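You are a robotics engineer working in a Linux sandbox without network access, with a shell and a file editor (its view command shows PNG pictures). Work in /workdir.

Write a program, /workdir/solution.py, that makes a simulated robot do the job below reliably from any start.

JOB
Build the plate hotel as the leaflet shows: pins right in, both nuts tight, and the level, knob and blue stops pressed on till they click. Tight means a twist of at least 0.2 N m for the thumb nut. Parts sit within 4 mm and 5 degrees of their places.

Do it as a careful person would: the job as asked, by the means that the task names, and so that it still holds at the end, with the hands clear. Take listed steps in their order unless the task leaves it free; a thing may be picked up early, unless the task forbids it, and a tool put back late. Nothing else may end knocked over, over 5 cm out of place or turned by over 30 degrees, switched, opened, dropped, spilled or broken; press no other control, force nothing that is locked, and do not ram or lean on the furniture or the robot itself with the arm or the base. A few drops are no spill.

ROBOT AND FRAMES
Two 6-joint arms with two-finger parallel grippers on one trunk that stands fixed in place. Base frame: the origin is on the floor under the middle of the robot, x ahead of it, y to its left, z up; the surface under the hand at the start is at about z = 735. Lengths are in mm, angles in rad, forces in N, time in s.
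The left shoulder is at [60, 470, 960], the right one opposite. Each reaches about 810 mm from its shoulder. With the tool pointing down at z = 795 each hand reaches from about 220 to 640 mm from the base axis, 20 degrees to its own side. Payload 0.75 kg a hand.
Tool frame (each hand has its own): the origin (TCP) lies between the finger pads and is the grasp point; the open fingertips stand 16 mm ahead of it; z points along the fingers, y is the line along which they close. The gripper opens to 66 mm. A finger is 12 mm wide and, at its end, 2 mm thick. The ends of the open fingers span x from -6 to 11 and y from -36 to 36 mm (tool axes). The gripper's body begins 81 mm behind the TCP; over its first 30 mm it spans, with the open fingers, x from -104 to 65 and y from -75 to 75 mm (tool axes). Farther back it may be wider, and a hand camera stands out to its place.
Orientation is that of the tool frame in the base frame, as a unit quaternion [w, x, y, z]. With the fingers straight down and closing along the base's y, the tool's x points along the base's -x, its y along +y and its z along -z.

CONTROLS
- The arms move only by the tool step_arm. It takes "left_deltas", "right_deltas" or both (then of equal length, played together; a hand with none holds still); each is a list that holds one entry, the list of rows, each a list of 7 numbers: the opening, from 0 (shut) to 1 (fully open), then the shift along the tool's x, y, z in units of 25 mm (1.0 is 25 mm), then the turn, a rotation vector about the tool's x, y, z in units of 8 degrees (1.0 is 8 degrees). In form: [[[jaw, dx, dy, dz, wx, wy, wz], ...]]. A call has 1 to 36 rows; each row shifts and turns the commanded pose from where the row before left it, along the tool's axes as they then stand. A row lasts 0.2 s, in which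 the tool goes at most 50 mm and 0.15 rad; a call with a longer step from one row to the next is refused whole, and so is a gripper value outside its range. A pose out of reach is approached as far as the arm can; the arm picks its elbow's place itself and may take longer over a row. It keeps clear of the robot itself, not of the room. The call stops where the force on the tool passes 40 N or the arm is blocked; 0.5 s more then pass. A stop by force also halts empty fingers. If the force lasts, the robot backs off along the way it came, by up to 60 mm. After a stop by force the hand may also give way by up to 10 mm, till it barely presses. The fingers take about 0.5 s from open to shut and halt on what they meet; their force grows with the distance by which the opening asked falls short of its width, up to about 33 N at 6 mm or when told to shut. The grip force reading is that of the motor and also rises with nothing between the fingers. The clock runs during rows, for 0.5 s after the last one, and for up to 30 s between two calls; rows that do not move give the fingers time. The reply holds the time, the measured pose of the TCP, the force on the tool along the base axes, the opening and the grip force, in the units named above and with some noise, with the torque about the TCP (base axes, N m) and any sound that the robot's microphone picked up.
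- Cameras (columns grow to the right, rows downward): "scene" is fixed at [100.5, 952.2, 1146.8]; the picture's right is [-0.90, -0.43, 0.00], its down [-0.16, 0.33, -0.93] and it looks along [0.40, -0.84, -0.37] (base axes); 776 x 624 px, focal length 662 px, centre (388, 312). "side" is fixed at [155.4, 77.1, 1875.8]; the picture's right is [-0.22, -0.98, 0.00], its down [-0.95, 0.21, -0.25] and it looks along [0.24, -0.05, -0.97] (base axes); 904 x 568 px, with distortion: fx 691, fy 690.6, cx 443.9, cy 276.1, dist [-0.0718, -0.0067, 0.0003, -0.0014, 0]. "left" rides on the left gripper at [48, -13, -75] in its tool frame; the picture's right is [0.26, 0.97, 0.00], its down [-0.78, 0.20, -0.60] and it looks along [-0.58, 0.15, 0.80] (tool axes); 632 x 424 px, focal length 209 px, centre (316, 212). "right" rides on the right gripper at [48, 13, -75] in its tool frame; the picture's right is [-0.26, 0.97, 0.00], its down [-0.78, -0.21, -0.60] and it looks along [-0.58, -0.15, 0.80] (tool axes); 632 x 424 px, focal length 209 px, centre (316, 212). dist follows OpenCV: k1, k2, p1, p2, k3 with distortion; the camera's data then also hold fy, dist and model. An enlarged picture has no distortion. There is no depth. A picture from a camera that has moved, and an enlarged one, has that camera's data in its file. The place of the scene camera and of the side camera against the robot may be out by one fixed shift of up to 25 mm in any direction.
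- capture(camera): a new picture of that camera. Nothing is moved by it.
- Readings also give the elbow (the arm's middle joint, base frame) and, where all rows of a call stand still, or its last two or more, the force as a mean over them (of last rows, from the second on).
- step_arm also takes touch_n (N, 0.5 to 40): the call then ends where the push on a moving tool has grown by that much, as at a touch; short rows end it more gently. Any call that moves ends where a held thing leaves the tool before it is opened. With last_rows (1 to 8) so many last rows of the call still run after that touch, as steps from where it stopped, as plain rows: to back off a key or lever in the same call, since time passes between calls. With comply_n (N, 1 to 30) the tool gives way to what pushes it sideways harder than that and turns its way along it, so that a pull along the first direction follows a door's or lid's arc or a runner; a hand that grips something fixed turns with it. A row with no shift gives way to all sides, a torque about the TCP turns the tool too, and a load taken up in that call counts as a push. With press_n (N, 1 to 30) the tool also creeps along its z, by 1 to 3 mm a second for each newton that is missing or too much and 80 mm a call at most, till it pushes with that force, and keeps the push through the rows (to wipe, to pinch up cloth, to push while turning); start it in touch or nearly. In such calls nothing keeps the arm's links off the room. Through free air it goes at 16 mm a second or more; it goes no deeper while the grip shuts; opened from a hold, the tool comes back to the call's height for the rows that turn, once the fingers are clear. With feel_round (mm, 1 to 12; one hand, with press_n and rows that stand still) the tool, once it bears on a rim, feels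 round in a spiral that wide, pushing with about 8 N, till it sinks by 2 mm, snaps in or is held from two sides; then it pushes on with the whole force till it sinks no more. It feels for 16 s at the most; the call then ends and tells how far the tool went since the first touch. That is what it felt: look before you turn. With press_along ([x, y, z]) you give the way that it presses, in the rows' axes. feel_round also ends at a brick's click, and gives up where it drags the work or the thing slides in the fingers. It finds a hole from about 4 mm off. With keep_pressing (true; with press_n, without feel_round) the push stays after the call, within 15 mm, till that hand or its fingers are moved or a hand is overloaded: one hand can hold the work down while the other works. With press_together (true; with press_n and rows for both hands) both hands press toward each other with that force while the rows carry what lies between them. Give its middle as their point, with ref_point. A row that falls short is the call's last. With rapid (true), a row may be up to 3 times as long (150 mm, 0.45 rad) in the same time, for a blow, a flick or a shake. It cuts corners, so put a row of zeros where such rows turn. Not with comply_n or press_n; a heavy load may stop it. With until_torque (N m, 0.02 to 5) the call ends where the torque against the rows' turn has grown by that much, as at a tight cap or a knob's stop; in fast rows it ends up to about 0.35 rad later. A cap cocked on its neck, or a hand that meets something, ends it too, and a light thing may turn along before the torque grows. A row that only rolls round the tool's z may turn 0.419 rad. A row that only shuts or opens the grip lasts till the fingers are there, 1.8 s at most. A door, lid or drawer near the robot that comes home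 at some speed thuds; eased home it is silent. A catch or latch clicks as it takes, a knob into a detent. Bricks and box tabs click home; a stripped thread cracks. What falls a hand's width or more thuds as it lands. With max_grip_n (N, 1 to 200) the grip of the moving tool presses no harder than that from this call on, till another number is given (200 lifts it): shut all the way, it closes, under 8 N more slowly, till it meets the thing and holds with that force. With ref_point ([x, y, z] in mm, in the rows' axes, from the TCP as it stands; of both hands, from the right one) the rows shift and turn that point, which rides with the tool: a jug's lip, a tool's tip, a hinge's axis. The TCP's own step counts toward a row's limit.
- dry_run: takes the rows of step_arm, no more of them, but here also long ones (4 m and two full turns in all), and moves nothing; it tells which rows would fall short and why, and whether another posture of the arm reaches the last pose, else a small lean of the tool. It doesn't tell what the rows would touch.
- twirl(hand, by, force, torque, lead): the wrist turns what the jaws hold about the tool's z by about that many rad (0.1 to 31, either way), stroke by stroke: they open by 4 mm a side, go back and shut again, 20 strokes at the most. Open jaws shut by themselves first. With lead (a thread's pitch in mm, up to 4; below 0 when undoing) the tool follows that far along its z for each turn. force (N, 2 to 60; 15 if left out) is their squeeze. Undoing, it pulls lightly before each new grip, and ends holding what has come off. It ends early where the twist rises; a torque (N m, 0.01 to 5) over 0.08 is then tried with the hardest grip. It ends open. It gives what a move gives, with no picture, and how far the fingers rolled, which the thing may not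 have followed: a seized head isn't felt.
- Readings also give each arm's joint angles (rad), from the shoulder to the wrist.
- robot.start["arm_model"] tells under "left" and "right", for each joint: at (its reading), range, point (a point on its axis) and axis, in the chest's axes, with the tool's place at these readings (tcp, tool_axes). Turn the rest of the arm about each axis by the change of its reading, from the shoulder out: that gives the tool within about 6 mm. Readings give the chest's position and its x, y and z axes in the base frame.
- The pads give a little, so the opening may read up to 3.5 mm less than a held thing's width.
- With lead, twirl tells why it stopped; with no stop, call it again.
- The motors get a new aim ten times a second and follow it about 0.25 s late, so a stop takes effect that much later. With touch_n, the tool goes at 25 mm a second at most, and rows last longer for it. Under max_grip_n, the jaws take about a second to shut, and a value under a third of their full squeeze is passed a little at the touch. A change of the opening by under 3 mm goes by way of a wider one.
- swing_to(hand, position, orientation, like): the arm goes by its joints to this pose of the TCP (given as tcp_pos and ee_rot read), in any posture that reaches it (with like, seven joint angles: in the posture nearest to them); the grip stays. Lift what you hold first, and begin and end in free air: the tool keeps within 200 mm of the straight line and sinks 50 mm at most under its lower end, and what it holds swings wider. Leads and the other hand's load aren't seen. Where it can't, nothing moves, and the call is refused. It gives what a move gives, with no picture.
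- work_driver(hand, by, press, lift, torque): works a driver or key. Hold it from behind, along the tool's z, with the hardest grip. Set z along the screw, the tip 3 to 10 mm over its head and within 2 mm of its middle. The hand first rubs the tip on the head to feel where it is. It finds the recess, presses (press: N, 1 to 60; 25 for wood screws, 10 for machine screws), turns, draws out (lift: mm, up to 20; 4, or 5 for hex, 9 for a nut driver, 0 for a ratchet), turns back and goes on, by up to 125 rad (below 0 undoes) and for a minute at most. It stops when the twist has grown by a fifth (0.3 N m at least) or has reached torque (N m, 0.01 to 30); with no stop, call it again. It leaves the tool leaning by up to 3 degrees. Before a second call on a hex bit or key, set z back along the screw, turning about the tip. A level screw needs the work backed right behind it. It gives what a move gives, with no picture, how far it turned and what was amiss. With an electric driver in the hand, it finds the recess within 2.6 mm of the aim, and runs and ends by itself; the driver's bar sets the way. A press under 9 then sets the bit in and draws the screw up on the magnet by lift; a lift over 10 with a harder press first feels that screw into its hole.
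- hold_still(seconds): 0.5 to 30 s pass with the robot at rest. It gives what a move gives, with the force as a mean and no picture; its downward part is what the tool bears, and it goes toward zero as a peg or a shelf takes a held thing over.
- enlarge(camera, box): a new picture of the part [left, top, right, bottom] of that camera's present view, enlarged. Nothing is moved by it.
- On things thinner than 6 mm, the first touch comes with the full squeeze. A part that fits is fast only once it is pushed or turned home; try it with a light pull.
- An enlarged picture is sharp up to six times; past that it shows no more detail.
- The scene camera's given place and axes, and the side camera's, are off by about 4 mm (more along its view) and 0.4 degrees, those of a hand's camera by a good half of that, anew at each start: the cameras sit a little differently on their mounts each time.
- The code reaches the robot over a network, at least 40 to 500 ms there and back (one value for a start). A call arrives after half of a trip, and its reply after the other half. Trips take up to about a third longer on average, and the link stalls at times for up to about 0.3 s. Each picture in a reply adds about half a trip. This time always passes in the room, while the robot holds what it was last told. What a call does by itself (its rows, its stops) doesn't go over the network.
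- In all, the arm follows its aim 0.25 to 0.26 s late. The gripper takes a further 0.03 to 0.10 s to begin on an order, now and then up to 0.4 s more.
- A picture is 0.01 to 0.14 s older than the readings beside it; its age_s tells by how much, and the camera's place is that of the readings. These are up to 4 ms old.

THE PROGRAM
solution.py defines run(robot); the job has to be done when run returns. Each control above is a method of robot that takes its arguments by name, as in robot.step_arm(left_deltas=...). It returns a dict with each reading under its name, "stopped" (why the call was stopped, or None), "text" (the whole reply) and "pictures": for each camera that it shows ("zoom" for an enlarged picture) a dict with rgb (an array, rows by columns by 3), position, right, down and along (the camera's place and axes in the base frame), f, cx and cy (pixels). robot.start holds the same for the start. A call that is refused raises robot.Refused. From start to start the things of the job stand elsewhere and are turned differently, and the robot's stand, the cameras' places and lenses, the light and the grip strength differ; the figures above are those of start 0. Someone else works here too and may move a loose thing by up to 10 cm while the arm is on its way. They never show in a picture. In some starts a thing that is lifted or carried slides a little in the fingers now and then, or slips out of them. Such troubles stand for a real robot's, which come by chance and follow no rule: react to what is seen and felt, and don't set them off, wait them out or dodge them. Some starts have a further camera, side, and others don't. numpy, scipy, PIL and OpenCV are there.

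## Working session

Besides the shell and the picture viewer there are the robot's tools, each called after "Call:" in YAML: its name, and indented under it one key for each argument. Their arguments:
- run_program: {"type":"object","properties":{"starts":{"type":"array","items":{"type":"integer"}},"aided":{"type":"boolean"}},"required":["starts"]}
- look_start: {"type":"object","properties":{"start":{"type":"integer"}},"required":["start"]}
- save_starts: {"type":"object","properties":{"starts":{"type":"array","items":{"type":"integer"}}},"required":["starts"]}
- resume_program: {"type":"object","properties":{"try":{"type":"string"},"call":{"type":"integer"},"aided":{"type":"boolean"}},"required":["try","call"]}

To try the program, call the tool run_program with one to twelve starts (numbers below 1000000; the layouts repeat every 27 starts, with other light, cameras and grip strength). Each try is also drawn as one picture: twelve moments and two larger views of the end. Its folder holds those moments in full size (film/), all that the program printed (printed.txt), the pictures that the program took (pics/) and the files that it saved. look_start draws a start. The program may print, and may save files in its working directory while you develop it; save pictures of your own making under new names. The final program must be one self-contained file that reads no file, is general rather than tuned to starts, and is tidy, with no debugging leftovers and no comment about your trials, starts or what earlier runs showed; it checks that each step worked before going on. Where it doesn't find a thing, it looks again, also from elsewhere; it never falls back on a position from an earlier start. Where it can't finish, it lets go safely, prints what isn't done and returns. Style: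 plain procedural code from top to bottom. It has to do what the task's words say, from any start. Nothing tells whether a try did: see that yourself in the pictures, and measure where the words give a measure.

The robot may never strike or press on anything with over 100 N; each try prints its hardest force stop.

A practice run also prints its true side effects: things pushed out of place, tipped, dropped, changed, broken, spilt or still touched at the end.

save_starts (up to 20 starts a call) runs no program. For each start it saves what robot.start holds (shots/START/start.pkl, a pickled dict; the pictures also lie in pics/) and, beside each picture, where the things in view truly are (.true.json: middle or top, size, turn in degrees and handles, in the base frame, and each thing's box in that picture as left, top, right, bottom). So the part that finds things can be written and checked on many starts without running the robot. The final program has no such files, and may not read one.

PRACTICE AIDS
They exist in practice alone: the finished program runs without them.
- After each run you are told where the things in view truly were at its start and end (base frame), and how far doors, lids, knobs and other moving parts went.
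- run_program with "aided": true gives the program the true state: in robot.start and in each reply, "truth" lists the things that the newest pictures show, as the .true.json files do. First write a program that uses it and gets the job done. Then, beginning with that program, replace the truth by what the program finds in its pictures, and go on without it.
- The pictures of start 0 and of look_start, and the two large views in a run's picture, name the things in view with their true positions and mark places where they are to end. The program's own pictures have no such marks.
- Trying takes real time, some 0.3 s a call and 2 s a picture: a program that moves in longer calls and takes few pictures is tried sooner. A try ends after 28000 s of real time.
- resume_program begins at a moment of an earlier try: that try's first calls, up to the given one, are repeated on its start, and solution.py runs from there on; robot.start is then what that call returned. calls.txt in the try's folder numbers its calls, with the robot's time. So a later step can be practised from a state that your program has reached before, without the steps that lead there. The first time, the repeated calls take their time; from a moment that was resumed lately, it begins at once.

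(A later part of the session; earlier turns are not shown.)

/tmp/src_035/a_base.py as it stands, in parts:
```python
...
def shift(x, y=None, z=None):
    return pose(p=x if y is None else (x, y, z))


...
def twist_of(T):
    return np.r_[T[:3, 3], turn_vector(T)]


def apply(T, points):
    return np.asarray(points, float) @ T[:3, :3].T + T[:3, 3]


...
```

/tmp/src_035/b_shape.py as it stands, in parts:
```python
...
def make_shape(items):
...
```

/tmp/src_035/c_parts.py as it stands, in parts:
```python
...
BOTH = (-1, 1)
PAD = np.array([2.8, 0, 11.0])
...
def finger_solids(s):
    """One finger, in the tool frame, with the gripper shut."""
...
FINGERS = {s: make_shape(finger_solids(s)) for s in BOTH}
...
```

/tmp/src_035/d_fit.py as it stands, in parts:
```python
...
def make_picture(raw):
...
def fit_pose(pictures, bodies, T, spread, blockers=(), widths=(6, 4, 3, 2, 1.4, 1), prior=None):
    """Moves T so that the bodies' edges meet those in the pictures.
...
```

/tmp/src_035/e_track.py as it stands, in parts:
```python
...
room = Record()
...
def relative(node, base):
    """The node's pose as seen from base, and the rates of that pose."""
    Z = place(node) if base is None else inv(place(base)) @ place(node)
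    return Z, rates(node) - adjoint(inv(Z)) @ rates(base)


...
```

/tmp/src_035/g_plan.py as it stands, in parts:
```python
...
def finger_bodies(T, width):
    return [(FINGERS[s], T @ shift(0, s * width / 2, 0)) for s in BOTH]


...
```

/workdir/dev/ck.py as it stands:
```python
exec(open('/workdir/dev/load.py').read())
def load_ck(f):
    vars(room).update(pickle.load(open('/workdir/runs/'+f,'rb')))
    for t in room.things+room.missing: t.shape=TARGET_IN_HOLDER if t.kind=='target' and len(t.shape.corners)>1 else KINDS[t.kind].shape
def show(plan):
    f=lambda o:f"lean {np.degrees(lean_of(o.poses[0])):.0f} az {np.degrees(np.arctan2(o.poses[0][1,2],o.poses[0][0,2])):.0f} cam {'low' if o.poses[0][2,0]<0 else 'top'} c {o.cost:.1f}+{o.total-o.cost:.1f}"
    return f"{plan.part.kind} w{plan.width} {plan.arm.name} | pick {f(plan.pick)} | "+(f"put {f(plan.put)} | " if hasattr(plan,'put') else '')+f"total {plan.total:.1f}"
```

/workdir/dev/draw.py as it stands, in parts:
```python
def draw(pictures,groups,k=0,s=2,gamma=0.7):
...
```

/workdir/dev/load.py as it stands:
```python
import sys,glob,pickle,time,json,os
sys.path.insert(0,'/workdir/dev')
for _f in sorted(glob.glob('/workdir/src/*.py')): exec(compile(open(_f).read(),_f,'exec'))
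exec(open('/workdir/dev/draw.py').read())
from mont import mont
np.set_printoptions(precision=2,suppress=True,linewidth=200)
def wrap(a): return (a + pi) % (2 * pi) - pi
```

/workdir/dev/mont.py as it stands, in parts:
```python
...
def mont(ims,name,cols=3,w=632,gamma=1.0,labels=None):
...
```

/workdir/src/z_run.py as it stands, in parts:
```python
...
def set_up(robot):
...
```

View /workdir/v/a.png

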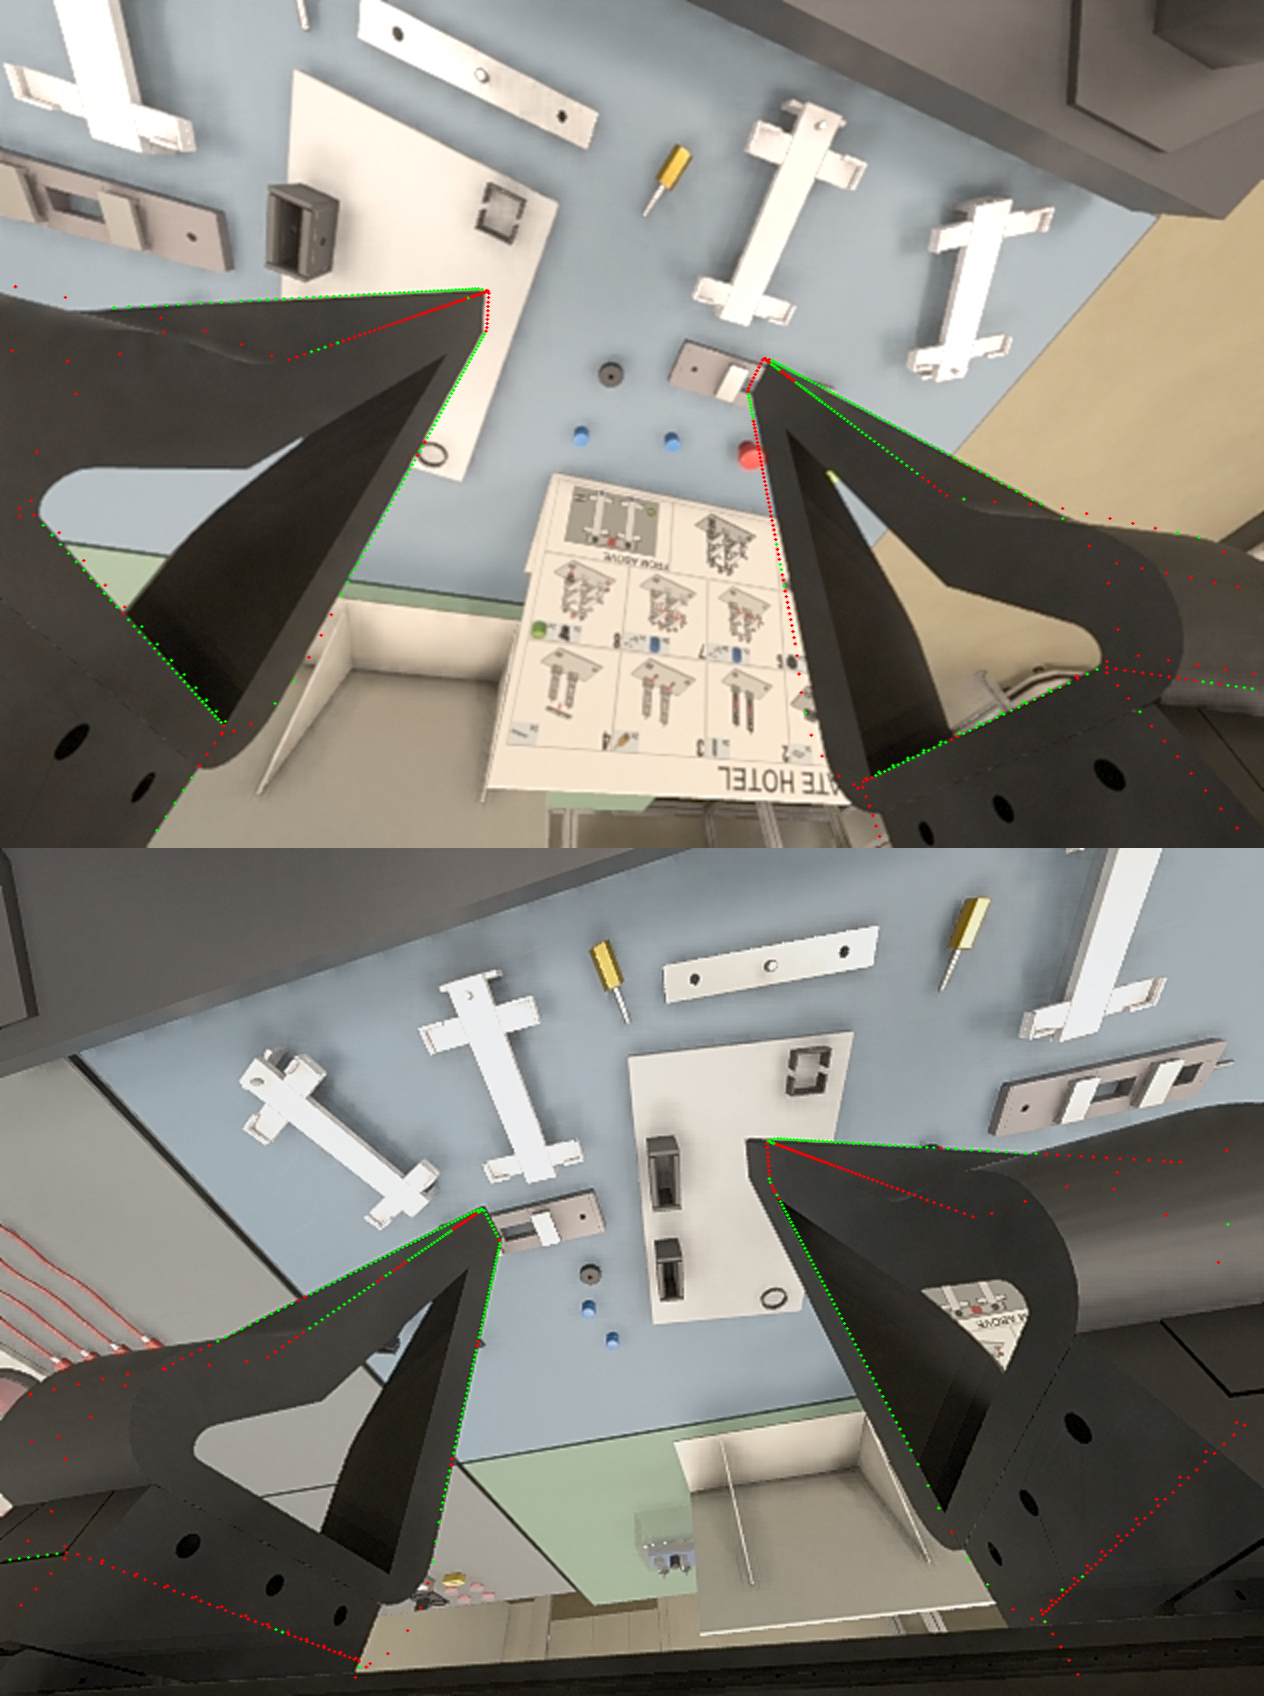

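Call:
save_starts:
  starts: [1000,1001,1002,1003,1004,1005,1006,1007,1008,1009,1010,1011,1012,1013,1014,1015,1016,1017,1018,1019]

```text
shots/1000: start.pkl, pics/000_scene.true.json, pics/000_right.true.json, pics/000_left.true.json, pics/000_side.true.json
shots/1001: start.pkl, pics/000_scene.true.json, pics/000_right.true.json, pics/000_left.true.json, pics/000_side.true.json
shots/1002: start.pkl, pics/000_scene.true.json, pics/000_right.true.json, pics/000_left.true.json, pics/000_side.true.json
shots/1003: start.pkl, pics/000_scene.true.json, pics/000_right.true.json, pics/000_left.true.json, pics/000_side.true.json
shots/1004: start.pkl, pics/000_scene.true.json, pics/000_right.true.json, pics/000_left.true.json, pics/000_side.true.json
shots/1005: start.pkl, pics/000_scene.true.json, pics/000_right.true.json, pics/000_left.true.json, pics/000_side.true.json
shots/1006: start.pkl, pics/000_scene.true.json, pics/000_right.true.json, pics/000_left.true.json, pics/000_side.true.json
shots/1007: start.pkl, pics/000_scene.true.json, pics/000_right.true.json, pics/000_left.true.json, pics/000_side.true.json
shots/1008: start.pkl, pics/000_scene.true.json, pics/000_right.true.json, pics/000_left.true.json, pics/000_side.true.json
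shots/1009: start.pkl, pics/000_scene.true.json, pics/000_right.true.json, pics/000_left.true.json, pics/000_side.true.json
shots/1010: start.pkl, pics/000_scene.true.json, pics/000_right.true.json, pics/000_left.true.json, pics/000_side.true.json
shots/1011: start.pkl, pics/000_scene.true.json, pics/000_right.true.json, pics/000_left.true.json, pics/000_side.true.json
shots/1012: start.pkl, pics/000_scene.true.json, pics/000_right.true.json, pics/000_left.true.json, pics/000_side.true.json
shots/1013: start.pkl, pics/000_scene.true.json, pics/000_right.true.json, pics/000_left.true.json, pics/000_side.true.json
start 1014: the simulator could not run this start; take another
shots/1015: start.pkl, pics/000_scene.true.json, pics/000_right.true.json, pics/000_left.true.json, pics/000_side.true.json
shots/1016: start.pkl, pics/000_scene.true.json, pics/000_right.true.json, pics/000_left.true.json, pics/000_side.true.json
shots/1017: start.pkl, pics/000_scene.true.json, pics/000_right.true.json, pics/000_left.true.json, pics/000_side.true.json
shots/1018: start.pkl, pics/000_scene.true.json, pics/000_right.true.json, pics/000_left.true.json, pics/000_side.true.json
shots/1019: start.pkl, pics/000_scene.true.json, pics/000_right.true.json, pics/000_left.true.json, pics/000_side.true.json
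```

Call:
save_starts:
  starts: [1020,1021,1022,1023,1024,1025,1026,1027,1028,1029,1030,1031,1032,1033,1034,1035,1036,1037,64,65]

```text
shots/1020: start.pkl, pics/000_scene.true.json, pics/000_right.true.json, pics/000_left.true.json, pics/000_side.true.json
shots/1021: start.pkl, pics/000_scene.true.json, pics/000_right.true.json, pics/000_left.true.json, pics/000_side.true.json
shots/1022: start.pkl, pics/000_scene.true.json, pics/000_right.true.json, pics/000_left.true.json, pics/000_side.true.json
shots/1023: start.pkl, pics/000_scene.true.json, pics/000_right.true.json, pics/000_left.true.json, pics/000_side.true.json
shots/1024: start.pkl, pics/000_scene.true.json, pics/000_right.true.json, pics/000_left.true.json, pics/000_side.true.json
shots/1025: start.pkl, pics/000_scene.true.json, pics/000_right.true.json, pics/000_left.true.json, pics/000_side.true.json
shots/1026: start.pkl, pics/000_scene.true.json, pics/000_right.true.json, pics/000_left.true.json, pics/000_side.true.json
shots/1027: start.pkl, pics/000_scene.true.json, pics/000_right.true.json, pics/000_left.true.json, pics/000_side.true.json
shots/1028: start.pkl, pics/000_scene.true.json, pics/000_right.true.json, pics/000_left.true.json, pics/000_side.true.json
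shots/1029: start.pkl, pics/000_scene.true.json, pics/000_right.true.json, pics/000_left.true.json, pics/000_side.true.json
shots/1030: start.pkl, pics/000_scene.true.json, pics/000_right.true.json, pics/000_left.true.json, pics/000_side.true.json
shots/1031: start.pkl, pics/000_scene.true.json, pics/000_right.true.json, pics/000_left.true.json, pics/000_side.true.json
shots/1032: start.pkl, pics/000_scene.true.json, pics/000_right.true.json, pics/000_left.true.json, pics/000_side.true.json
shots/1033: start.pkl, pics/000_scene.true.json, pics/000_right.true.json, pics/000_left.true.json, pics/000_side.true.json
shots/1034: start.pkl, pics/000_scene.true.json, pics/000_right.true.json, pics/000_left.true.json, pics/000_side.true.json
shots/1035: start.pkl, pics/000_scene.true.json, pics/000_right.true.json, pics/000_left.true.json, pics/000_side.true.json
shots/1036: start.pkl, pics/000_scene.true.json, pics/000_right.true.json, pics/000_left.true.json, pics/000_side.true.json
start 1037: the simulator could not run this start; take another
shots/64: start.pkl, pics/000_scene.true.json, pics/000_right.true.json, pics/000_left.true.json, pics/000_side.true.json
shots/65: start.pkl, pics/000_scene.true.json, pics/000_right.true.json, pics/000_left.true.json, pics/000_side.true.json
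```

```bash
cd /workdir; cat > dev/t_cal.py <<'E'
exec(open('/workdir/dev/ck.py').read())
cal=calibrate_camera
out={}
for s in sys.argv[2:]:
  st=pickle.load(open(f'shots/{s}/start.pkl','rb'))
  calibrate_camera=lambda a,p:None
  set_up(Record(start=st))
  for a in room.arms:
    p=make_picture(st['pictures'][a.name]);Z,H=relative(a.tool,a.camera)
    S=H@room.cov@H.T+np.diag(np.square([0.15, 0.15, 0.2, 0.001, 0.001, 0.001]));B=finger_bodies(np.eye(4),a.width)
    t=time.time();f0=fit_pose([p],B,Z,S,(),(10, 8, 6, 4, 3, 2, 1.4, 1.4));t=time.time()-t
    fs=[fit_pose([p],B,shift(d)@Z,S,(),(8,6,4,3,2,1.4,1.4),Z) for d in itertools.product((-3.5,0,3.5),repeat=3)]
    fb=max(fs,key=lambda f:f.score)
    d=lambda f:(twist_of(Z@inv(f.pose))*[1,1,1,57,57,57]).round(1)
    tip=lambda f:apply(f.pose,PAD)
    n=sum(norm(tip(f)-tip(fb))<0.5 for f in fs)
    print(s,a.name[0],f'f {p.f:.0f} now {f0.match:.2f} {f0.score:.0f} best {fb.match:.2f} {fb.score:.0f} n {n} diff {norm(tip(f0)-tip(fb)):.1f}',d(fb),flush=True)
    out[s,a.name]=fb.pose
pickle.dump(out,open(f'/tmp/cal{sys.argv[1]}.pkl','wb'))
E
export OMP_NUM_THREADS=1; L=$(ls shots | while read s; do [ -f shots/$s/start.pkl ] && echo $s; done); A=$(echo "$L" | awk 'NR%2'); B=$(echo "$L" | awk 'NR%2==0'); (timeout 550 python dev/t_cal.py 1 $A > /tmp/c1.txt &  timeout 550 python dev/t_cal.py 2 $B > /tmp/c2.txt; wait); cat /tmp/c1.txt /tmp/c2.txt | wc -l; cat /tmp/c1.txt /tmp/c2.txt | awk '$14>0.3 || $9<0.7'; cat /tmp/c1.txt | head -12
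```

```text
140
0 l f 209 now 0.81 298 best 0.87 308 n 7 diff 3.7 [ 0.3  2.6  3.5  0.1  0.  -0.2]
1000 l f 209 now 0.78 320 best 0.81 327 n 10 diff 3.7 [ 2.4  0.5  1.  -0.3  0.2 -0.2]
1002 l f 209 now 0.70 268 best 0.78 276 n 8 diff 3.7 [ 0.6  2.4  3.6  0.  -0.1  0. ]
1004 r f 209 now 0.74 262 best 0.80 292 n 15 diff 3.7 [-0.5  0.  -0.4  0.   0.1 -0. ]
1006 l f 209 now 0.77 303 best 0.82 321 n 13 diff 3.7 [ 0.4  0.2  0.3 -0.2 -0.1  0.2]
1006 r f 209 now 0.69 259 best 0.77 286 n 13 diff 3.8 [-1.6 -2.  -1.5  0.1 -0.1 -0. ]
1008 l f 209 now 0.74 289 best 0.79 296 n 8 diff 3.6 [ 1.1 -0.3  2.1  0.  -0.1  0.2]
1008 r f 209 now 0.81 302 best 0.88 316 n 9 diff 3.7 [ 1.4  0.   2.5 -0.1 -0.  -0. ]
1010 l f 209 now 0.74 269 best 0.84 284 n 4 diff 3.6 [ 1.8  0.8  4.5 -0.1  0.1 -0.2]
1012 l f 209 now 0.77 302 best 0.83 317 n 13 diff 3.7 [ 1.3  1.   0.4 -0.1  0.1  0.1]
1015 l f 209 now 0.80 325 best 0.83 326 n 10 diff 3.6 [ 0.7  3.3  2.3 -0.   0.1 -0. ]
1015 r f 209 now 0.66 226 best 0.78 317 n 7 diff 8.5 [-0.9  4.1 -3.4 -0.1 -0.1 -0. ]
1019 l f 209 now 0.78 301 best 0.81 307 n 9 diff 3.7 [ 0.8  0.6  1.3 -0.   0.1  0.1]
1019 r f 209 now 0.75 288 best 0.79 299 n 9 diff 3.7 [ 0.7 -1.2  1.4 -0.2  0.1 -0.2]
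1021 r f 209 now 0.73 285 best 0.82 297 n 5 diff 3.7 [-0.4  3.2  5.8 -0.  -0.1 -0.1]
1023 l f 209 now 0.82 317 best 0.82 319 n 8 diff 3.7 [ 3.4 -3.3 -0.8  0.  -0.1  0.1]
1023 r f 209 now 0.49 205 best 0.83 338 n 7 diff 5.7 [-1.1  3.  -4.5  0.   0.1  0.1]
1027 l f 209 now 0.80 310 best 0.81 312 n 13 diff 3.7 [1.  0.5 0.1 0.1 0.3 0.1]
1029 r f 209 now 0.57 220 best 0.83 287 n 8 diff 2.7 [-2.9  0.5  6.1 -0.2  0.6 -0. ]
1031 r f 209 now 0.77 285 best 0.84 290 n 4 diff 3.7 [ 0.5  1.1  5.6 -0.2 -0.  -0.2]
1033 r f 209 now 0.81 288 best 0.85 297 n 8 diff 3.6 [ 0.5  0.5  2.5 -0.  -0.   0.1]
1035 l f 209 now 0.74 291 best 0.80 301 n 8 diff 3.7 [ 1.  -1.   1.1 -0.1  0.1 -0.2]
11 l f 209 now 0.75 307 best 0.80 319 n 12 diff 3.8 [ 0.5 -0.5 -0.2  0.2 -0.1  0.1]
13 l f 209 now 0.71 277 best 0.80 302 n 12 diff 3.8 [-2.2  1.7  0.2 -0.1 -0.1  0.3]
15 r f 209 now 0.77 286 best 0.83 303 n 15 diff 3.7 [-1.7  0.4 -0.1 -0.1  0.  -0.2]
17 r f 209 now 0.80 305 best 0.85 315 n 11 diff 3.7 [ 2.8 -1.6 -0.3  0.2 -0.   0. ]
19 l f 209 now 0.79 309 best 0.84 324 n 14 diff 3.7 [-1.1 -1.4 -1.5  0.  -0.  -0. ]
19 r f 209 now 0.78 292 best 0.86 304 n 6 diff 3.7 [ 2.1 -0.1  3.3 -0.1 -0.  -0. ]
22 r f 209 now 0.72 299 best 0.78 315 n 8 diff 3.7 [ 0.1 -1.3  1.1  0.  -0.1  0.1]
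24 l f 209 now 0.78 314 best 0.86 327 n 8 diff 3.7 [ 0.2 -0.9  1.6 -0.1 -0.  -0.1]
24 r f 209 now 0.78 302 best 0.82 315 n 8 diff 3.6 [-0.9 -0.7  1.6 -0.1  0.1 -0. ]
26 r f 209 now 0.78 287 best 0.86 306 n 12 diff 3.7 [ 1.6  0.5  1.6 -0.1  0.1  0.1]
28 r f 209 now 0.79 295 best 0.85 312 n 9 diff 3.7 [ 1.4 -1.   1.1 -0.   0.1 -0.1]
30 l f 209 now 0.77 306 best 0.83 323 n 11 diff 3.8 [-1.2 -1.4  0.7 -0.1 -0.1  0.1]
30 r f 209 now 0.79 286 best 0.87 301 n 11 diff 3.7 [-0.8  0.9  2.2 -0.3 -0.2  0.3]
4 l f 209 now 0.73 291 best 0.81 311 n 10 diff 3.7 [ 1.   0.7  0.6  0.3  0.  -0. ]
64 l f 209 now 0.79 305 best 0.83 313 n 7 diff 3.6 [-0.6 -2.5  1.8 -0.  -0.1 -0. ]
64 r f 209 now 0.71 297 best 0.82 314 n 12 diff 3.8 [-0.4  1.5  1.7 -0.1 -0.2 -0.4]
7 l f 209 now 0.80 311 best 0.84 320 n 8 diff 3.6 [ 1.7 -2.6  0.5 -0.   0.   0.2]
1001 l f 209 now 0.78 311 best 0.84 322 n 7 diff 3.6 [ 2.   0.6  2.2 -0.1  0.2  0. ]
1003 l f 209 now 0.78 312 best 0.81 330 n 12 diff 3.7 [-0.7 -0.4 -0.4  0.1 -0.2 -0.2]
1005 l f 209 now 0.80 290 best 0.88 302 n 5 diff 3.7 [ 0.4  0.6  4.1 -0.  -0.1 -0.1]
1005 r f 209 now 0.75 304 best 0.88 321 n 4 diff 3.7 [ 1.   0.8  5.1 -0.  -0.3  0.2]
1009 l f 209 now 0.81 294 best 0.87 306 n 4 diff 3.7 [-2.2 -0.6  4.  -0.1 -0.2 -0. ]
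1009 r f 209 now 0.80 322 best 0.87 338 n 7 diff 3.7 [ 1.6  0.2  3.4 -0.1 -0.   0.3]
1011 l f 209 now 0.79 311 best 0.85 316 n 8 diff 3.6 [-0.4  1.   3.7 -0.2  0.1 -0.1]
1011 r f 209 now 0.75 282 best 0.83 295 n 13 diff 3.7 [ 2.1  0.3  0.4  0.2  0.  -0.2]
1013 l f 209 now 0.74 304 best 0.80 321 n 13 diff 3.8 [ 1.4  0.1 -0.4  0.1  0.1  0.1]
1013 r f 209 now 0.74 264 best 0.80 281 n 8 diff 3.8 [ 0.3 -0.1  1.3  0.   0.3 -0.1]
1016 l f 209 now 0.74 310 best 0.80 326 n 13 diff 3.8 [-1.8  2.1 -0.3  0.1 -0.  -0.1]
1020 l f 209 now 0.53 242 best 0.85 364 n 9 diff 4.8 [ 0.8  3.3 -4.6  0.2 -0.1  0.1]
1020 r f 209 now 0.80 303 best 0.85 312 n 6 diff 3.7 [ 2.   0.8  3.7 -0.   0.2  0.2]
1022 l f 209 now 0.78 309 best 0.87 324 n 5 diff 3.7 [-0.1 -1.3  2.9 -0.1  0.1 -0. ]
1022 r f 209 now 0.78 302 best 0.85 312 n 8 diff 3.7 [ 4.5 -1.5  0.6  0.2  0.2 -0. ]
1024 l f 209 now 0.77 285 best 0.86 291 n 1 diff 3.7 [-1.1 -0.4  5.7  0.3  0.   0.2]
1024 r f 209 now 0.74 283 best 0.84 311 n 9 diff 3.7 [4.3 0.6 0.8 0.1 0.  0.2]
1026 l f 209 now 0.77 306 best 0.85 313 n 4 diff 3.7 [ 0.8 -0.5  3.7 -0.2  0.1 -0.2]
1028 l f 209 now 0.76 313 best 0.83 328 n 12 diff 3.7 [ 1.   0.7  0.9 -0.3 -0.  -0.2]
1036 l f 209 now 0.75 310 best 0.80 327 n 11 diff 3.8 [-1.6 -2.2 -1.9  0.2 -0.1  0. ]
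1036 r f 209 now 0.76 301 best 0.80 318 n 11 diff 3.6 [-1.8  0.5  1.8 -0.4  0.   0.1]
12 r f 209 now 0.74 311 best 0.80 324 n 9 diff 3.6 [-0.9  0.4  2.   0.2 -0.1 -0. ]
14 l f 209 now 0.82 319 best 0.87 325 n 10 diff 3.7 [-0.1  1.1  1.7 -0.   0.2  0.1]
18 l f 209 now 0.79 309 best 0.83 324 n 16 diff 3.7 [ 0.2  0.9 -1.2 -0.1  0.2 -0. ]
2 l f 209 now 0.79 295 best 0.88 314 n 5 diff 3.8 [-1.6  0.9  4.6  0.1  0.  -0.2]
2 r f 209 now 0.78 312 best 0.86 331 n 6 diff 3.6 [-1.1 -0.1  3.3  0.1 -0.  -0.1]
21 l f 209 now 0.80 312 best 0.84 319 n 9 diff 3.7 [-1.6  3.8  2.8 -0.1  0.1 -0. ]
21 r f 209 now 0.74 291 best 0.82 302 n 7 diff 3.8 [ 1.4  0.8  4.  -0.2  0.  -0. ]
23 l f 209 now 0.81 300 best 0.85 314 n 10 diff 3.7 [ 4.   0.2  0.6  0.   0.3 -0.1]
25 l f 209 now 0.71 278 best 0.80 300 n 11 diff 3.8 [ 2.3  1.3  0.5  0.1  0.  -0.1]
25 r f 209 now 0.81 287 best 0.85 299 n 6 diff 3.6 [-1.4  0.6  3.1 -0.1  0.1  0.1]
27 l f 209 now 0.76 306 best 0.84 326 n 13 diff 3.8 [-0.9  0.8  0.5  0.1 -0.1 -0.3]
31 l f 209 now 0.80 312 best 0.88 321 n 5 diff 3.7 [ 0.  -0.1  3.7  0.1  0.2  0.1]
5 r f 209 now 0.69 275 best 0.86 300 n 1 diff 3.7 [-3.7 -0.1  6.5 -0.   0.  -0. ]
6 l f 209 now 0.79 305 best 0.87 322 n 12 diff 3.6 [ 0.8  1.7  2.   0.1  0.2 -0.2]
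6 r f 209 now 0.79 310 best 0.86 323 n 7 diff 3.7 [-0.4  0.4  3.5 -0.  -0.1  0. ]
65 r f 209 now 0.80 312 best 0.84 325 n 12 diff 3.7 [-1.2 -1.3 -0.3 -0.2 -0.  -0.2]
73 l f 209 now 0.80 287 best 0.87 300 n 7 diff 3.7 [ 1.   0.9  3.  -0.1  0.1  0.2]
73 r f 209 now 0.65 224 best 0.86 331 n 9 diff 8.1 [ 3.6  3.1 -3.8 -0.   0.   0.1]
0 l f 209 now 0.81 298 best 0.87 308 n 7 diff 3.7 [ 0.3  2.6  3.5  0.1  0.  -0.2]
0 r f 209 now 0.84 313 best 0.84 314 n 15 diff 0.0 [ 1.2  1.1 -1.1 -0.   0.   0.1]
1000 l f 209 now 0.78 320 best 0.81 327 n 10 diff 3.7 [ 2.4  0.5  1.  -0.3  0.2 -0.2]
1000 r f 209 now 0.86 346 best 0.86 351 n 22 diff 0.0 [ 0.4 -0.6 -3.5 -0.4  0.1 -0. ]
1002 l f 209 now 0.70 268 best 0.78 276 n 8 diff 3.7 [ 0.6  2.4  3.6  0.  -0.1  0. ]
1002 r f 209 now 0.83 316 best 0.84 318 n 18 diff 0.0 [-0.4  0.8 -2.6 -0.2  0.1 -0.2]
1004 l f 209 now 0.81 344 best 0.81 345 n 15 diff 0.0 [-1.1  1.  -3.5 -0.1 -0.1 -0.1]
1004 r f 209 now 0.74 262 best 0.80 292 n 15 diff 3.7 [-0.5  0.  -0.4  0.   0.1 -0. ]
1006 l f 209 now 0.77 303 best 0.82 321 n 13 diff 3.7 [ 0.4  0.2  0.3 -0.2 -0.1  0.2]
1006 r f 209 now 0.69 259 best 0.77 286 n 13 diff 3.8 [-1.6 -2.  -1.5  0.1 -0.1 -0. ]
1008 l f 209 now 0.74 289 best 0.79 296 n 8 diff 3.6 [ 1.1 -0.3  2.1  0.  -0.1  0.2]
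1008 r f 209 now 0.81 302 best 0.88 316 n 9 diff 3.7 [ 1.4  0.   2.5 -0.1 -0.  -0. ]
```

```bash
cd /workdir; cat > /tmp/a.py <<'E'
exec(open('/workdir/dev/ck.py').read())
best={**pickle.load(open('/tmp/cal1.pkl','rb')),**pickle.load(open('/tmp/cal2.pkl','rb'))}
D=[];N=[]
for (s,n),Zb in best.items():
    st=pickle.load(open(f'shots/{s}/start.pkl','rb'));set_up(Record(start=st));a=next(a for a in room.arms if a.name==n)
    now=inv(a.camera.local);D.append(inv(Zb)[:3,3]-a.mount[:3,3]);N.append(inv(now)[:3,3]-a.mount[:3,3])
    if (s,n)==('1004','right'):
        p=make_picture(st['pictures'][n]);B=finger_bodies(np.eye(4),a.width)
        mont([draw([p],[(B,Z)],s=2)[200:] for Z in(now,Zb)],'v/a.png',cols=1,w=1264)
        print(apply(inv(now)@Zb,PAD)-PAD,a.mount[:3,3])
D,N=np.array(D),np.array(N);m=norm(D-N,axis=1)>1
print('best',D.mean(0),D.std(0),'now',N.mean(0),N.std(0),'diff',np.median((D-N)[m],0))
print('same',D[~m].mean(0),D[~m].std(0),'others',D[m].mean(0),D[m].std(0))
E
python /tmp/a.py
```

```text
[ 0.88  0.16 -3.56] [ 47.79  12.5  -74.93]
best [-0.52  0.22 -0.07] [2.03 1.58 2.18] now [ 0.15  0.26 -1.7 ] [1.96 1.8  1.54] diff [-1.32 -0.61  3.44]
same [ 0.3   0.08 -1.48] [2.04 1.41 1.4 ] others [-1.16  0.33  1.05] [1.78 1.69 2.05]
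```

View /workdir/v/a.png

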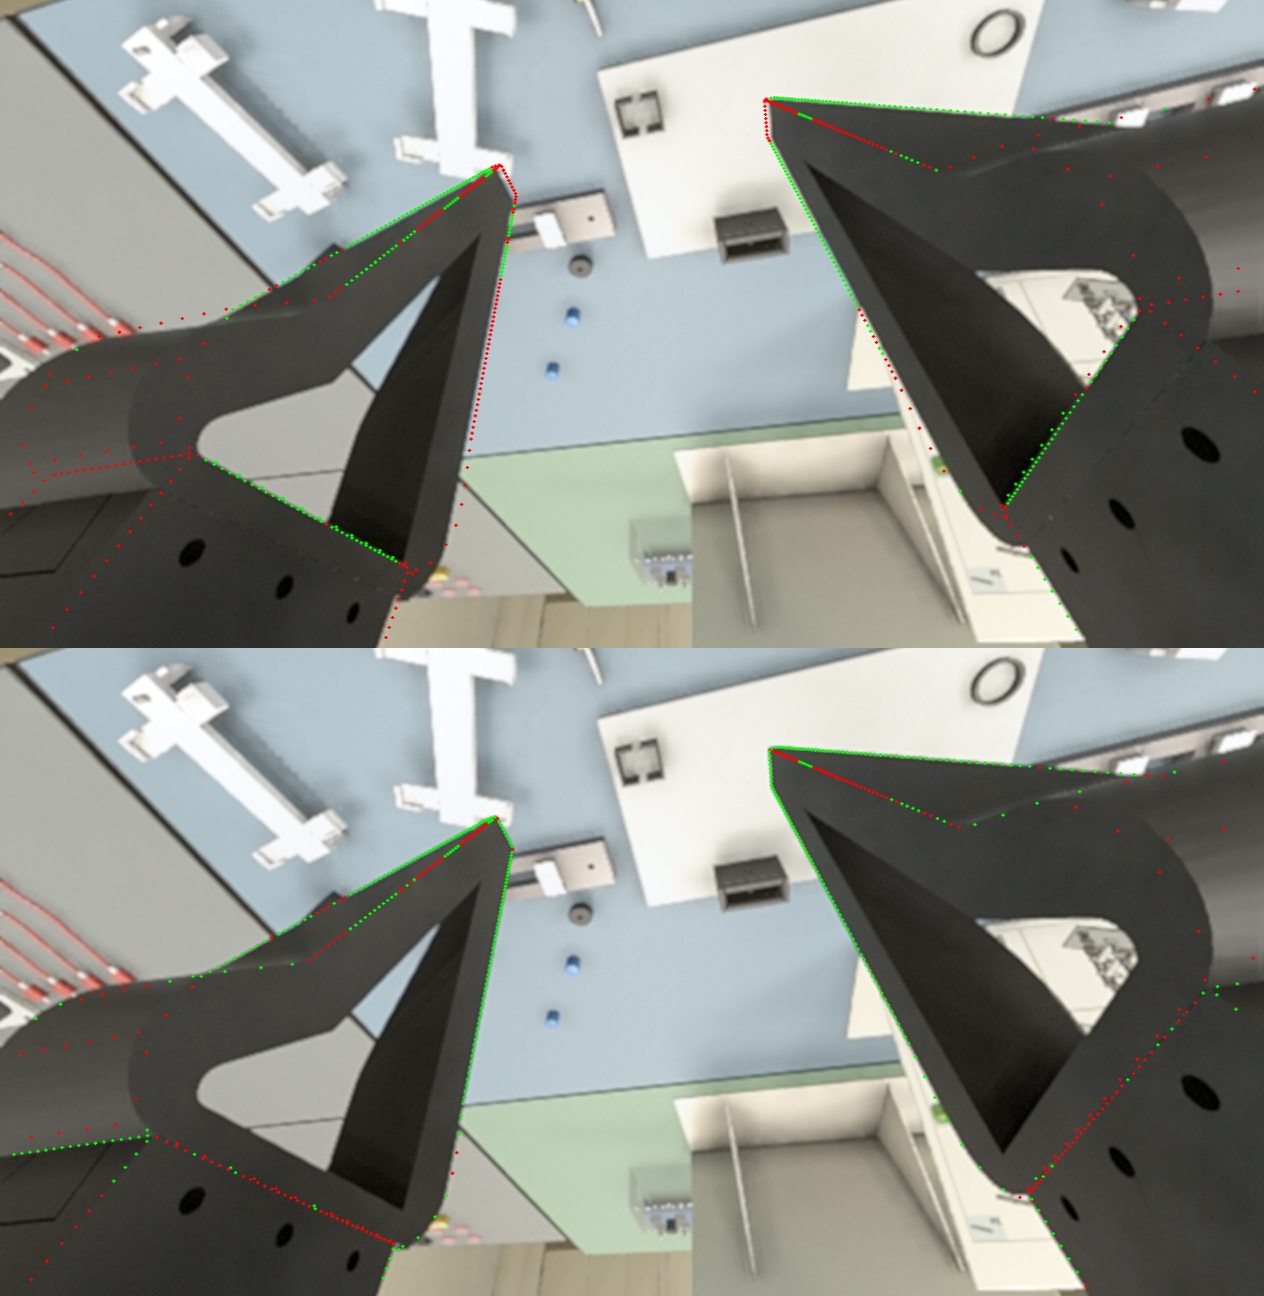

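```bash
cd /workdir; sed -n 60,144p src/b_shape.py; cat > /tmp/a.py <<'E'
exec(open('/workdir/dev/ck.py').read())
best={**pickle.load(open('/tmp/cal1.pkl','rb')),**pickle.load(open('/tmp/cal2.pkl','rb'))}
calibrate_camera=lambda a,p:None
BL={s:make_shape(finger_solids(s)[:1]) for s in BOTH}
R=[]
for (s,n),Zb in list(best.items())[int(sys.argv[1])::2]:
    st=pickle.load(open(f'shots/{s}/start.pkl','rb'));set_up(Record(start=st));a=next(a for a in room.arms if a.name==n)
    p=make_picture(st['pictures'][n]);Z,H=relative(a.tool,a.camera)
    S=H@room.cov@H.T+np.diag(np.square([0.15, 0.15, 0.2, 0.001, 0.001, 0.001]));B=[(BL[k],shift(0,k*a.width/2,0)) for k in BOTH]
    f0=fit_pose([p],B,Z,S,(),(14,10, 8, 6, 4, 3, 2, 1.4, 1.4))
    fs=[fit_pose([p],B,shift(d)@Z,S,(),(10,8,6,4,3,2,1.4,1.4),Z) for d in itertools.product((-3,3),repeat=3)]
    fb=max(fs,key=lambda f:f.score)
    e=lambda f:apply(inv(Zb)@f.pose,PAD)-PAD
    k=sum(norm(e(f)-e(fb))<0.4 for f in fs);rest=[f.score for f in fs if norm(e(f)-e(fb))>0.4]
    R.append([*e(fb),fb.match,k,max(rest+[0])/fb.score,norm(e(f0)-e(fb))])
    if norm(e(fb))>0.7 or k<4 or R[-1][-1]>0.4: print(s,n,np.round(R[-1],2))
R=np.array(R);print(R.mean(0),R.std(0),R.min(0),R.max(0),sep='\n')
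E
export OMP_NUM_THREADS=1; python /tmp/a.py 0 > /tmp/c1.txt & python /tmp/a.py 1 > /tmp/c2.txt; wait; cat /tmp/c1.txt /tmp/c2.txt
```

```text
def rounded(r, lo, hi, below, above):
    """The profile of a cylinder whose rims are rounded by these radii."""
    arc = radians([15, 45, 75])
    bottom = [(r - below * (1 - sin(a)), lo + below * (1 - cos(a))) for a in [0, *arc[1:2], pi / 2]]
    top = [(r - above * (1 - cos(a)), hi - above * (1 - sin(a))) for a in [0, *arc[1:2], pi / 2]]
    return (bottom if below else [(r, lo)]) + (top if above else [(r, hi)])


def hole(axis, centre, r, h, facing):
    """The rim of a hole in a face that looks along (+1) or against (-1) the axis."""
    samples = circle_samples(axis_frame(axis), centre, r, h, (0, facing), (0, facing), 0)
    return Record(planes=None, samples=samples, cones=[])


def print_on(solid):
    """The rims of the solid's faces across y, as mere lines on the faces of another."""
    S = solid.samples[np.abs(solid.samples[:, 4]) < 0.5]
    S[:, 6:12] = np.sign(S[:, 1:2]) * np.tile(EY, 2)
    return Record(planes=None, samples=S, cones=[])


def make_shape(items):
    solids = [s for s in items if s.planes is not None]
    samples, cones = [], []
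    for i, item in enumerate(solids + [s for s in items if s.planes is None]):
        samples.append(item.samples + np.eye(14)[12] * i)
        cones += [(i, *c) for c in item.cones]
    shape = Record(planes=np.vstack([s.planes for s in solids]), cones=cones,
                   first=np.cumsum([0] + [len(s.planes) for s in solids[:-1]]),
                   corners=[s.corners for s in solids])
    shape.lo, shape.hi = np.vstack(shape.corners).min(0), np.vstack(shape.corners).max(0)
    S = np.vstack(samples)
    point, n1, n2 = S[:, :3], S[:, 6:9], S[:, 9:12]
    past1, past2 = [depth_outside(shape, point + 0.4 * (a - b)) < 0 for a, b in ((n1, n2), (n2, n1))]
    outside = depth_outside(shape, point + 0.4 * (n1 + n2)) > 0
    seam = ((n1 * n2).sum(1) < 0.6) & outside & (past1 != past2)
    shape.all_samples = S
    shape.kept = (outside | (past1 != past2)) & ~seam
    shape.samples = S[shape.kept]
    return shape


def middle_of(shape):
    return (shape.lo + shape.hi) / 2


def depth_outside(shape, points):
    """About how far the points lie outside the shape (negative inside)."""
    height = points @ shape.planes[:, :3].T - shape.planes[:, 3]
    return np.maximum.reduceat(height, shape.first, axis=1).min(1)


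def sight_blocked(shape, eye, points, grow=-0.2):
    """For each point and solid, whether the solid stands between the eye and the point."""
    N = shape.planes[:, :3].astype(np.float32)
    room = (shape.planes[:, 3] + grow - N @ eye).astype(np.float32)
    rate = (points - eye).astype(np.float32) @ N.T
    t = room / np.where(np.abs(rate) < 1e-6, 1e-6, rate)
    enter = np.maximum.reduceat(np.where(rate <= -1e-6, t, 0), shape.first, axis=1)
    leave = np.minimum.reduceat(np.where(rate > -1e-6, t, 1), shape.first, axis=1)
    return enter < np.minimum(leave, 1)


def facing_edges(shape, eye):
    """The edge samples that face the eye (shape frame); the last column marks outlines."""
    S = shape.samples
    view = unit(eye - S[:, :3])
    f1, f2 = (S[:, 6:9] * view).sum(1), (S[:, 9:12] * view).sum(1)
    outline = np.minimum(f1, f2) < 0
    keep = (np.maximum(f1, f2) > 0.02) & (outline | (S[:, 13] == 0))
    rows = [np.c_[S[:, :13], outline][keep]]
    for i, F, centre, a, b, n in shape.cones:
        e = F @ eye - centre
        c = (n @ a - n[1] * e[2]) / max(n[0] * np.hypot(e[0], e[1]), 1e-9)
        if abs(c) < 1:
            count = int(norm(b - a) / 1.5)
            along = a + (b - a) * (np.arange(count)[:, None] + 0.5) / count
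            for angle in np.arctan2(e[1], e[0]) + np.arccos(c) * np.array([1, -1]):
                B = np.array([[cos(angle), sin(angle), 0], EZ])
                rest = np.r_[unit(b - a) @ B @ F, n @ B @ F, n @ B @ F, i, 1]
                rows.append(np.c_[(along @ B + centre) @ F, np.tile(rest, (count, 1))])
    return np.vstack(rows)


0 left [-0.34  0.01  1.44  0.66  5.    0.75  0.06]
1000 left [-0.35  0.06  1.19  0.64  4.    0.78  5.81]
1002 left [ 0.58 -0.1  -2.06  0.66  6.    0.99  0.02]
1006 left [ 0.77 -0.5  -2.93  0.67  8.    0.    0.01]
1008 left [-0.24  0.15  0.71  0.67  6.    0.78  5.6 ]
1012 left [ 0.98  0.03 -3.78  0.73  8.    0.    0.05]
1015 left [-0.27  0.04  1.16  0.63  2.    0.84  4.94]
1017 left [-0.25  0.12  0.79  0.67  8.    0.    0.01]
1019 left [-0.3   0.04  1.23  0.67  5.    0.82  6.02]
1021 left [-0.33  0.13  1.38  0.66  2.    0.87  4.6 ]
1023 left [-0.26  0.03  0.96  0.69  6.    0.99  0.45]
1025 left [ 0.28 -0.14 -1.26  0.72  7.    0.77  0.  ]
1027 left [-0.36  0.2   1.39  0.65  3.    0.88  4.86]
1029 left [-0.27  0.04  1.07  0.63  3.    0.94  3.97]
1031 left [-0.44  0.09  1.44  0.68  1.    0.99  0.81]
1033 left [-0.27  0.15  0.89  0.64  8.    0.    0.  ]
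1035 left [-0.21  0.08  0.55  0.66  4.    0.81  4.96]
11 left [-0.22  0.04  0.72  0.66  2.    0.98  0.71]
13 left [ 0.51 -0.14 -1.84  0.71  7.    0.94  0.  ]
15 left [-0.16  0.08  0.59  0.66  1.    0.99  2.87]
17 left [ 0.52 -0.17 -1.93  0.7   5.    1.    0.02]
19 left [-0.28  0.06  0.73  0.67  8.    0.    0.01]
20 left [-0.3   0.05  1.19  0.66  8.    0.    0.05]
22 left [ 0.46 -0.15 -1.82  0.69  7.    0.87  0.  ]
24 left [-0.32  0.1   1.12  0.66  4.    0.8   5.76]
26 left [-0.1   0.15  0.64  0.67  2.    0.85  5.75]
28 left [-0.37  0.2   1.37  0.64  7.    0.99  0.24]
4 left [ 0.05  0.04 -0.08  0.67  2.    0.94  3.51]
55 left [-0.07  0.12  0.23  0.63  1.    1.    0.22]
64 left [-0.27  0.09  0.92  0.66  8.    0.    0.01]
7 left [-0.26  0.11  0.92  0.66  6.    0.76  6.89]
8 left [ 0.64  0.18 -2.75  0.68  8.    0.    0.  ]
1001 left [-0.28  0.08  1.09  0.66  7.    0.76  0.  ]
1003 left [ 0.62 -0.42 -2.35  0.69  8.    0.    0.08]
1005 left [-0.3  -0.04  1.09  0.67  7.    0.77  0.  ]
1009 left [-0.38  0.08  1.25  0.66  8.    0.    0.06]
1011 left [-0.22  0.06  0.75  0.65  7.    0.76  0.  ]
1013 left [-0.13  0.06  0.41  0.68  2.    0.96  3.88]
1016 left [ 0.44 -0.19 -1.62  0.68  7.    0.84  0.  ]
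1018 left [ 0.53 -0.12 -2.31  0.7   7.    0.85  0.01]
1020 left [ 0.04 -0.02 -0.08  0.72  3.    0.79  7.28]
1022 left [-0.31  0.11  1.03  0.65  8.    0.    0.02]
1026 left [-0.31  0.08  0.84  0.67  8.    0.    0.01]
1030 left [ 0.58  0.03 -2.34  0.66  5.    0.79  5.4 ]
1032 left [-0.17  0.05  0.54  0.63  2.    0.94  3.8 ]
1034 left [-0.16  0.01  0.51  0.65  3.    0.99  0.  ]
1036 left [-0.23  0.12  0.69  0.67  8.    0.    0.01]
12 left [ 0.28 -0.13 -1.09  0.69  7.    0.8   0.01]
14 left [-0.31  0.08  1.15  0.66  4.    0.83  5.62]
16 left [-0.47  0.15  1.69  0.67  7.    0.99  0.24]
2 left [-0.17 -0.03  0.66  0.67  5.    0.93  3.52]
21 left [-0.19  0.07  0.88  0.64  2.    0.89  4.  ]
23 left [-0.41  0.12  1.32  0.66  5.    0.78  6.1 ]
25 left [-0.02 -0.01  0.05  0.64  3.    0.96  4.03]
27 left [-0.09 -0.02  0.37  0.68  1.    0.95  3.06]
31 left [-0.35  0.1   1.25  0.67  7.    0.78  0.  ]
5 left [ 0.63 -0.36 -2.64  0.71  8.    0.    0.01]
6 left [-0.17  0.03  0.67  0.67  4.    0.81  4.91]
65 left [ 0.54 -0.41 -2.22  0.67  7.    0.94  0.02]
9 left [ 0.43 -0.15 -1.56  0.69  7.    0.81  0.  ]
[-0.04  0.01  0.09  0.67  5.54  0.66  1.72]
[0.35 0.14 1.33 0.02 2.32 0.38 2.38]
[-0.47 -0.5  -3.78  0.63  1.    0.    0.  ]
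[0.98 0.2  1.69 0.73 8.   1.   7.28]
0 right [ 0.46  0.12 -1.78  0.68  7.    0.82  0.01]
1000 right [-0.49 -0.05  1.46  0.65  6.    0.8   0.01]
1002 right [ 0.17  0.13 -1.16  0.71  7.    0.79  0.01]
1008 right [-0.31 -0.11  0.88  0.67  8.    0.    0.02]
1012 right [-0.31 -0.02  0.67  0.66  8.    0.    0.02]
1015 right [ 0.23  0.03 -0.9   0.7   1.    0.88  6.78]
1019 right [-0.26 -0.04  0.8   0.65  7.    0.73  0.03]
1025 right [-0.33 -0.1   0.8   0.66  2.    0.82  5.49]
1027 right [-0.36 -0.1   1.12  0.66  7.    0.98  0.02]
1029 right [ 0.54 -0.11 -2.18  0.69  8.    0.    0.01]
1031 right [-0.25 -0.02  0.96  0.66  7.    0.77  0.06]
1033 right [-0.42 -0.    1.39  0.67  7.    0.76  0.  ]
11 right [ 0.27  0.17 -1.2   0.67  7.    0.81  0.  ]
13 right [-0.22 -0.05  0.7   0.67  7.    0.72  0.17]
15 right [-0.34 -0.04  1.19  0.64  2.    0.9   4.98]
17 right [-0.49 -0.18  1.79  0.66  2.    0.99  0.19]
19 right [-0.33 -0.08  1.13  0.68  7.    0.74  0.01]
24 right [-0.43 -0.1   1.51  0.68  7.    0.99  0.09]
30 right [-0.45 -0.08  1.47  0.65  4.    0.82  6.11]
55 right [ 0.33  0.19 -1.52  0.71  7.    0.85  0.  ]
64 right [-0.02 -0.04  0.16  0.65  1.    0.99  3.86]
7 right [-0.3  -0.12  1.02  0.64  4.    0.99  0.98]
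8 right [-0.35 -0.05  0.98  0.67  4.    0.96  0.57]
10 right [-0.44 -0.11  1.56  0.69  6.    0.97  0.43]
1001 right [-0.45 -0.06  1.39  0.66  8.    0.    0.01]
1003 right [-0.07 -0.04  0.23  0.67  3.    0.95  1.52]
1005 right [-0.26 -0.13  1.12  0.67  8.    0.    0.02]
1007 right [-0.38 -0.11  1.05  0.67  7.    0.73  0.02]
1009 right [-0.31 -0.03  1.05  0.65  8.    0.    0.22]
1013 right [-0.2  -0.06  0.61  0.67  3.    0.99  1.5 ]
1016 right [ 0.43  0.15 -1.89  0.7   7.    0.85  0.  ]
1018 right [ 0.45  0.14 -1.69  0.69  7.    0.76  0.  ]
1022 right [-0.42 -0.2   1.37  0.65  8.    0.    0.01]
1024 right [ 0.36  0.14 -1.41  0.7   7.    0.9   0.01]
1028 right [-0.26 -0.06  0.91  0.67  8.    0.    0.01]
1030 right [ 0.3   0.13 -1.18  0.7   7.    0.86  0.  ]
1032 right [ 0.36  0.1  -1.46  0.69  7.    0.75  0.  ]
1034 right [ 0.33  0.07 -1.38  0.69  4.    0.8   0.02]
1036 right [-0.4  -0.07  1.23  0.63  6.    0.8   5.61]
12 right [-0.31 -0.07  1.11  0.66  7.    0.78  0.  ]
14 right [ 0.12  0.11 -0.75  0.68  6.    0.86  0.02]
18 right [-0.33 -0.15  0.99  0.64  1.    1.    3.3 ]
2 right [-0.38 -0.08  1.44  0.64  8.    0.    0.07]
21 right [-0.21 -0.06  0.77  0.66  7.    0.83  0.01]
23 right [ 0.67 -0.34 -2.7   0.67  8.    0.    0.01]
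25 right [-0.45 -0.09  1.51  0.67  8.    0.    0.  ]
27 right [ 0.39  0.11 -1.52  0.7   7.    0.8   0.  ]
3 right [-0.2  -0.07  0.61  0.64  2.    0.94  3.86]
31 right [-0.26 -0.1   0.97  0.68  7.    0.87  0.02]
5 right [-0.23  0.01  0.69  0.68  7.    0.56  0.04]
6 right [-0.5  -0.09  1.82  0.66  8.    0.    0.15]
65 right [-0.38 -0.12  1.2   0.67  8.    0.    0.22]
73 right [-0.34 -0.16  1.49  0.68  1.    0.87 10.46]
9 right [ 0.15 -0.02 -0.79  0.66  1.    1.    2.65]
[-0.11 -0.03  0.27  0.67  5.96  0.63  0.86]
[0.3  0.1  1.11 0.02 2.17 0.38 2.  ]
[-0.5  -0.34 -2.7   0.63  1.    0.    0.  ]
[ 0.67  0.19  1.82  0.72  8.    1.   10.46]
```

```bash
cd /workdir; cat > /tmp/a.py <<'E'
exec(open('/workdir/dev/ck.py').read())
best={**pickle.load(open('/tmp/cal1.pkl','rb')),**pickle.load(open('/tmp/cal2.pkl','rb'))}
calibrate_camera=lambda a,p:None
def cut(sh):
    S=sh.samples;return Record(**{**vars(sh),'samples':S[(S[:,2]>-30)|(np.abs(S[:,5])>0.5)]})
BL={s:cut(FINGERS[s]) for s in BOTH}
R=[]
for (s,n),Zb in list(best.items())[int(sys.argv[1])::2]:
    st=pickle.load(open(f'shots/{s}/start.pkl','rb'));set_up(Record(start=st));a=next(a for a in room.arms if a.name==n)
    p=make_picture(st['pictures'][n]);Z,H=relative(a.tool,a.camera)
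    S=H@room.cov@H.T+np.diag(np.square([0.15, 0.15, 0.2, 0.001, 0.001, 0.001]));B=[(BL[k],shift(0,k*a.width/2,0)) for k in BOTH]
    fs=[fit_pose([p],B,shift(d)@Z,S,(),(10,8,6,4,3,2,1.4,1.4),Z) for d in itertools.product((-4,0,4),repeat=3)]
    fb=max(fs,key=lambda f:f.score)
    e=lambda f:apply(inv(Zb)@f.pose,PAD)-PAD
    k=sum(norm(e(f)-e(fb))<0.4 for f in fs);rest=[f.score for f in fs if norm(e(f)-e(fb))>0.8]
    R.append([*e(fb),fb.match,k,max(rest+[0])/fb.score])
    if norm(e(fb))>0.6 or k<4 or R[-1][-1]>0.93: print(s,n,np.round(R[-1],2))
R=np.array(R);print(R.mean(0),R.std(0),R.min(0),R.max(0),sep='\n')
E
export OMP_NUM_THREADS=1; python /tmp/a.py 0 > /tmp/c1.txt & python /tmp/a.py 1 > /tmp/c2.txt; wait; wc -l /tmp/c?.txt; tail -qn 14 /tmp/c1.txt /tmp/c2.txt
```

```text
  6 /tmp/c1.txt
  6 /tmp/c2.txt
 12 total
8 left [ 0.82  0.15 -3.27  0.99 26.    0.68]
1030 left [ 0.91  0.02 -3.34  0.98 27.    0.  ]
[ 0.05  0.04 -0.09  0.97 26.39  0.13]
[0.15 0.04 0.59 0.02 1.49 0.25]
[-0.1  -0.06 -3.34  0.92 21.    0.  ]
[ 0.91  0.15  0.4   1.   27.    0.81]
1029 right [ 0.74 -0.1  -2.94  0.97 26.    0.67]
23 right [ 0.85 -0.36 -3.36  0.94 22.    0.62]
[ 0.02 -0.04 -0.05  0.96 26.61  0.08]
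[0.15 0.05 0.57 0.02 1.2  0.21]
[-0.16 -0.36 -3.36  0.91 21.    0.  ]
[ 0.85  0.03  0.55  0.99 27.    0.82]
```

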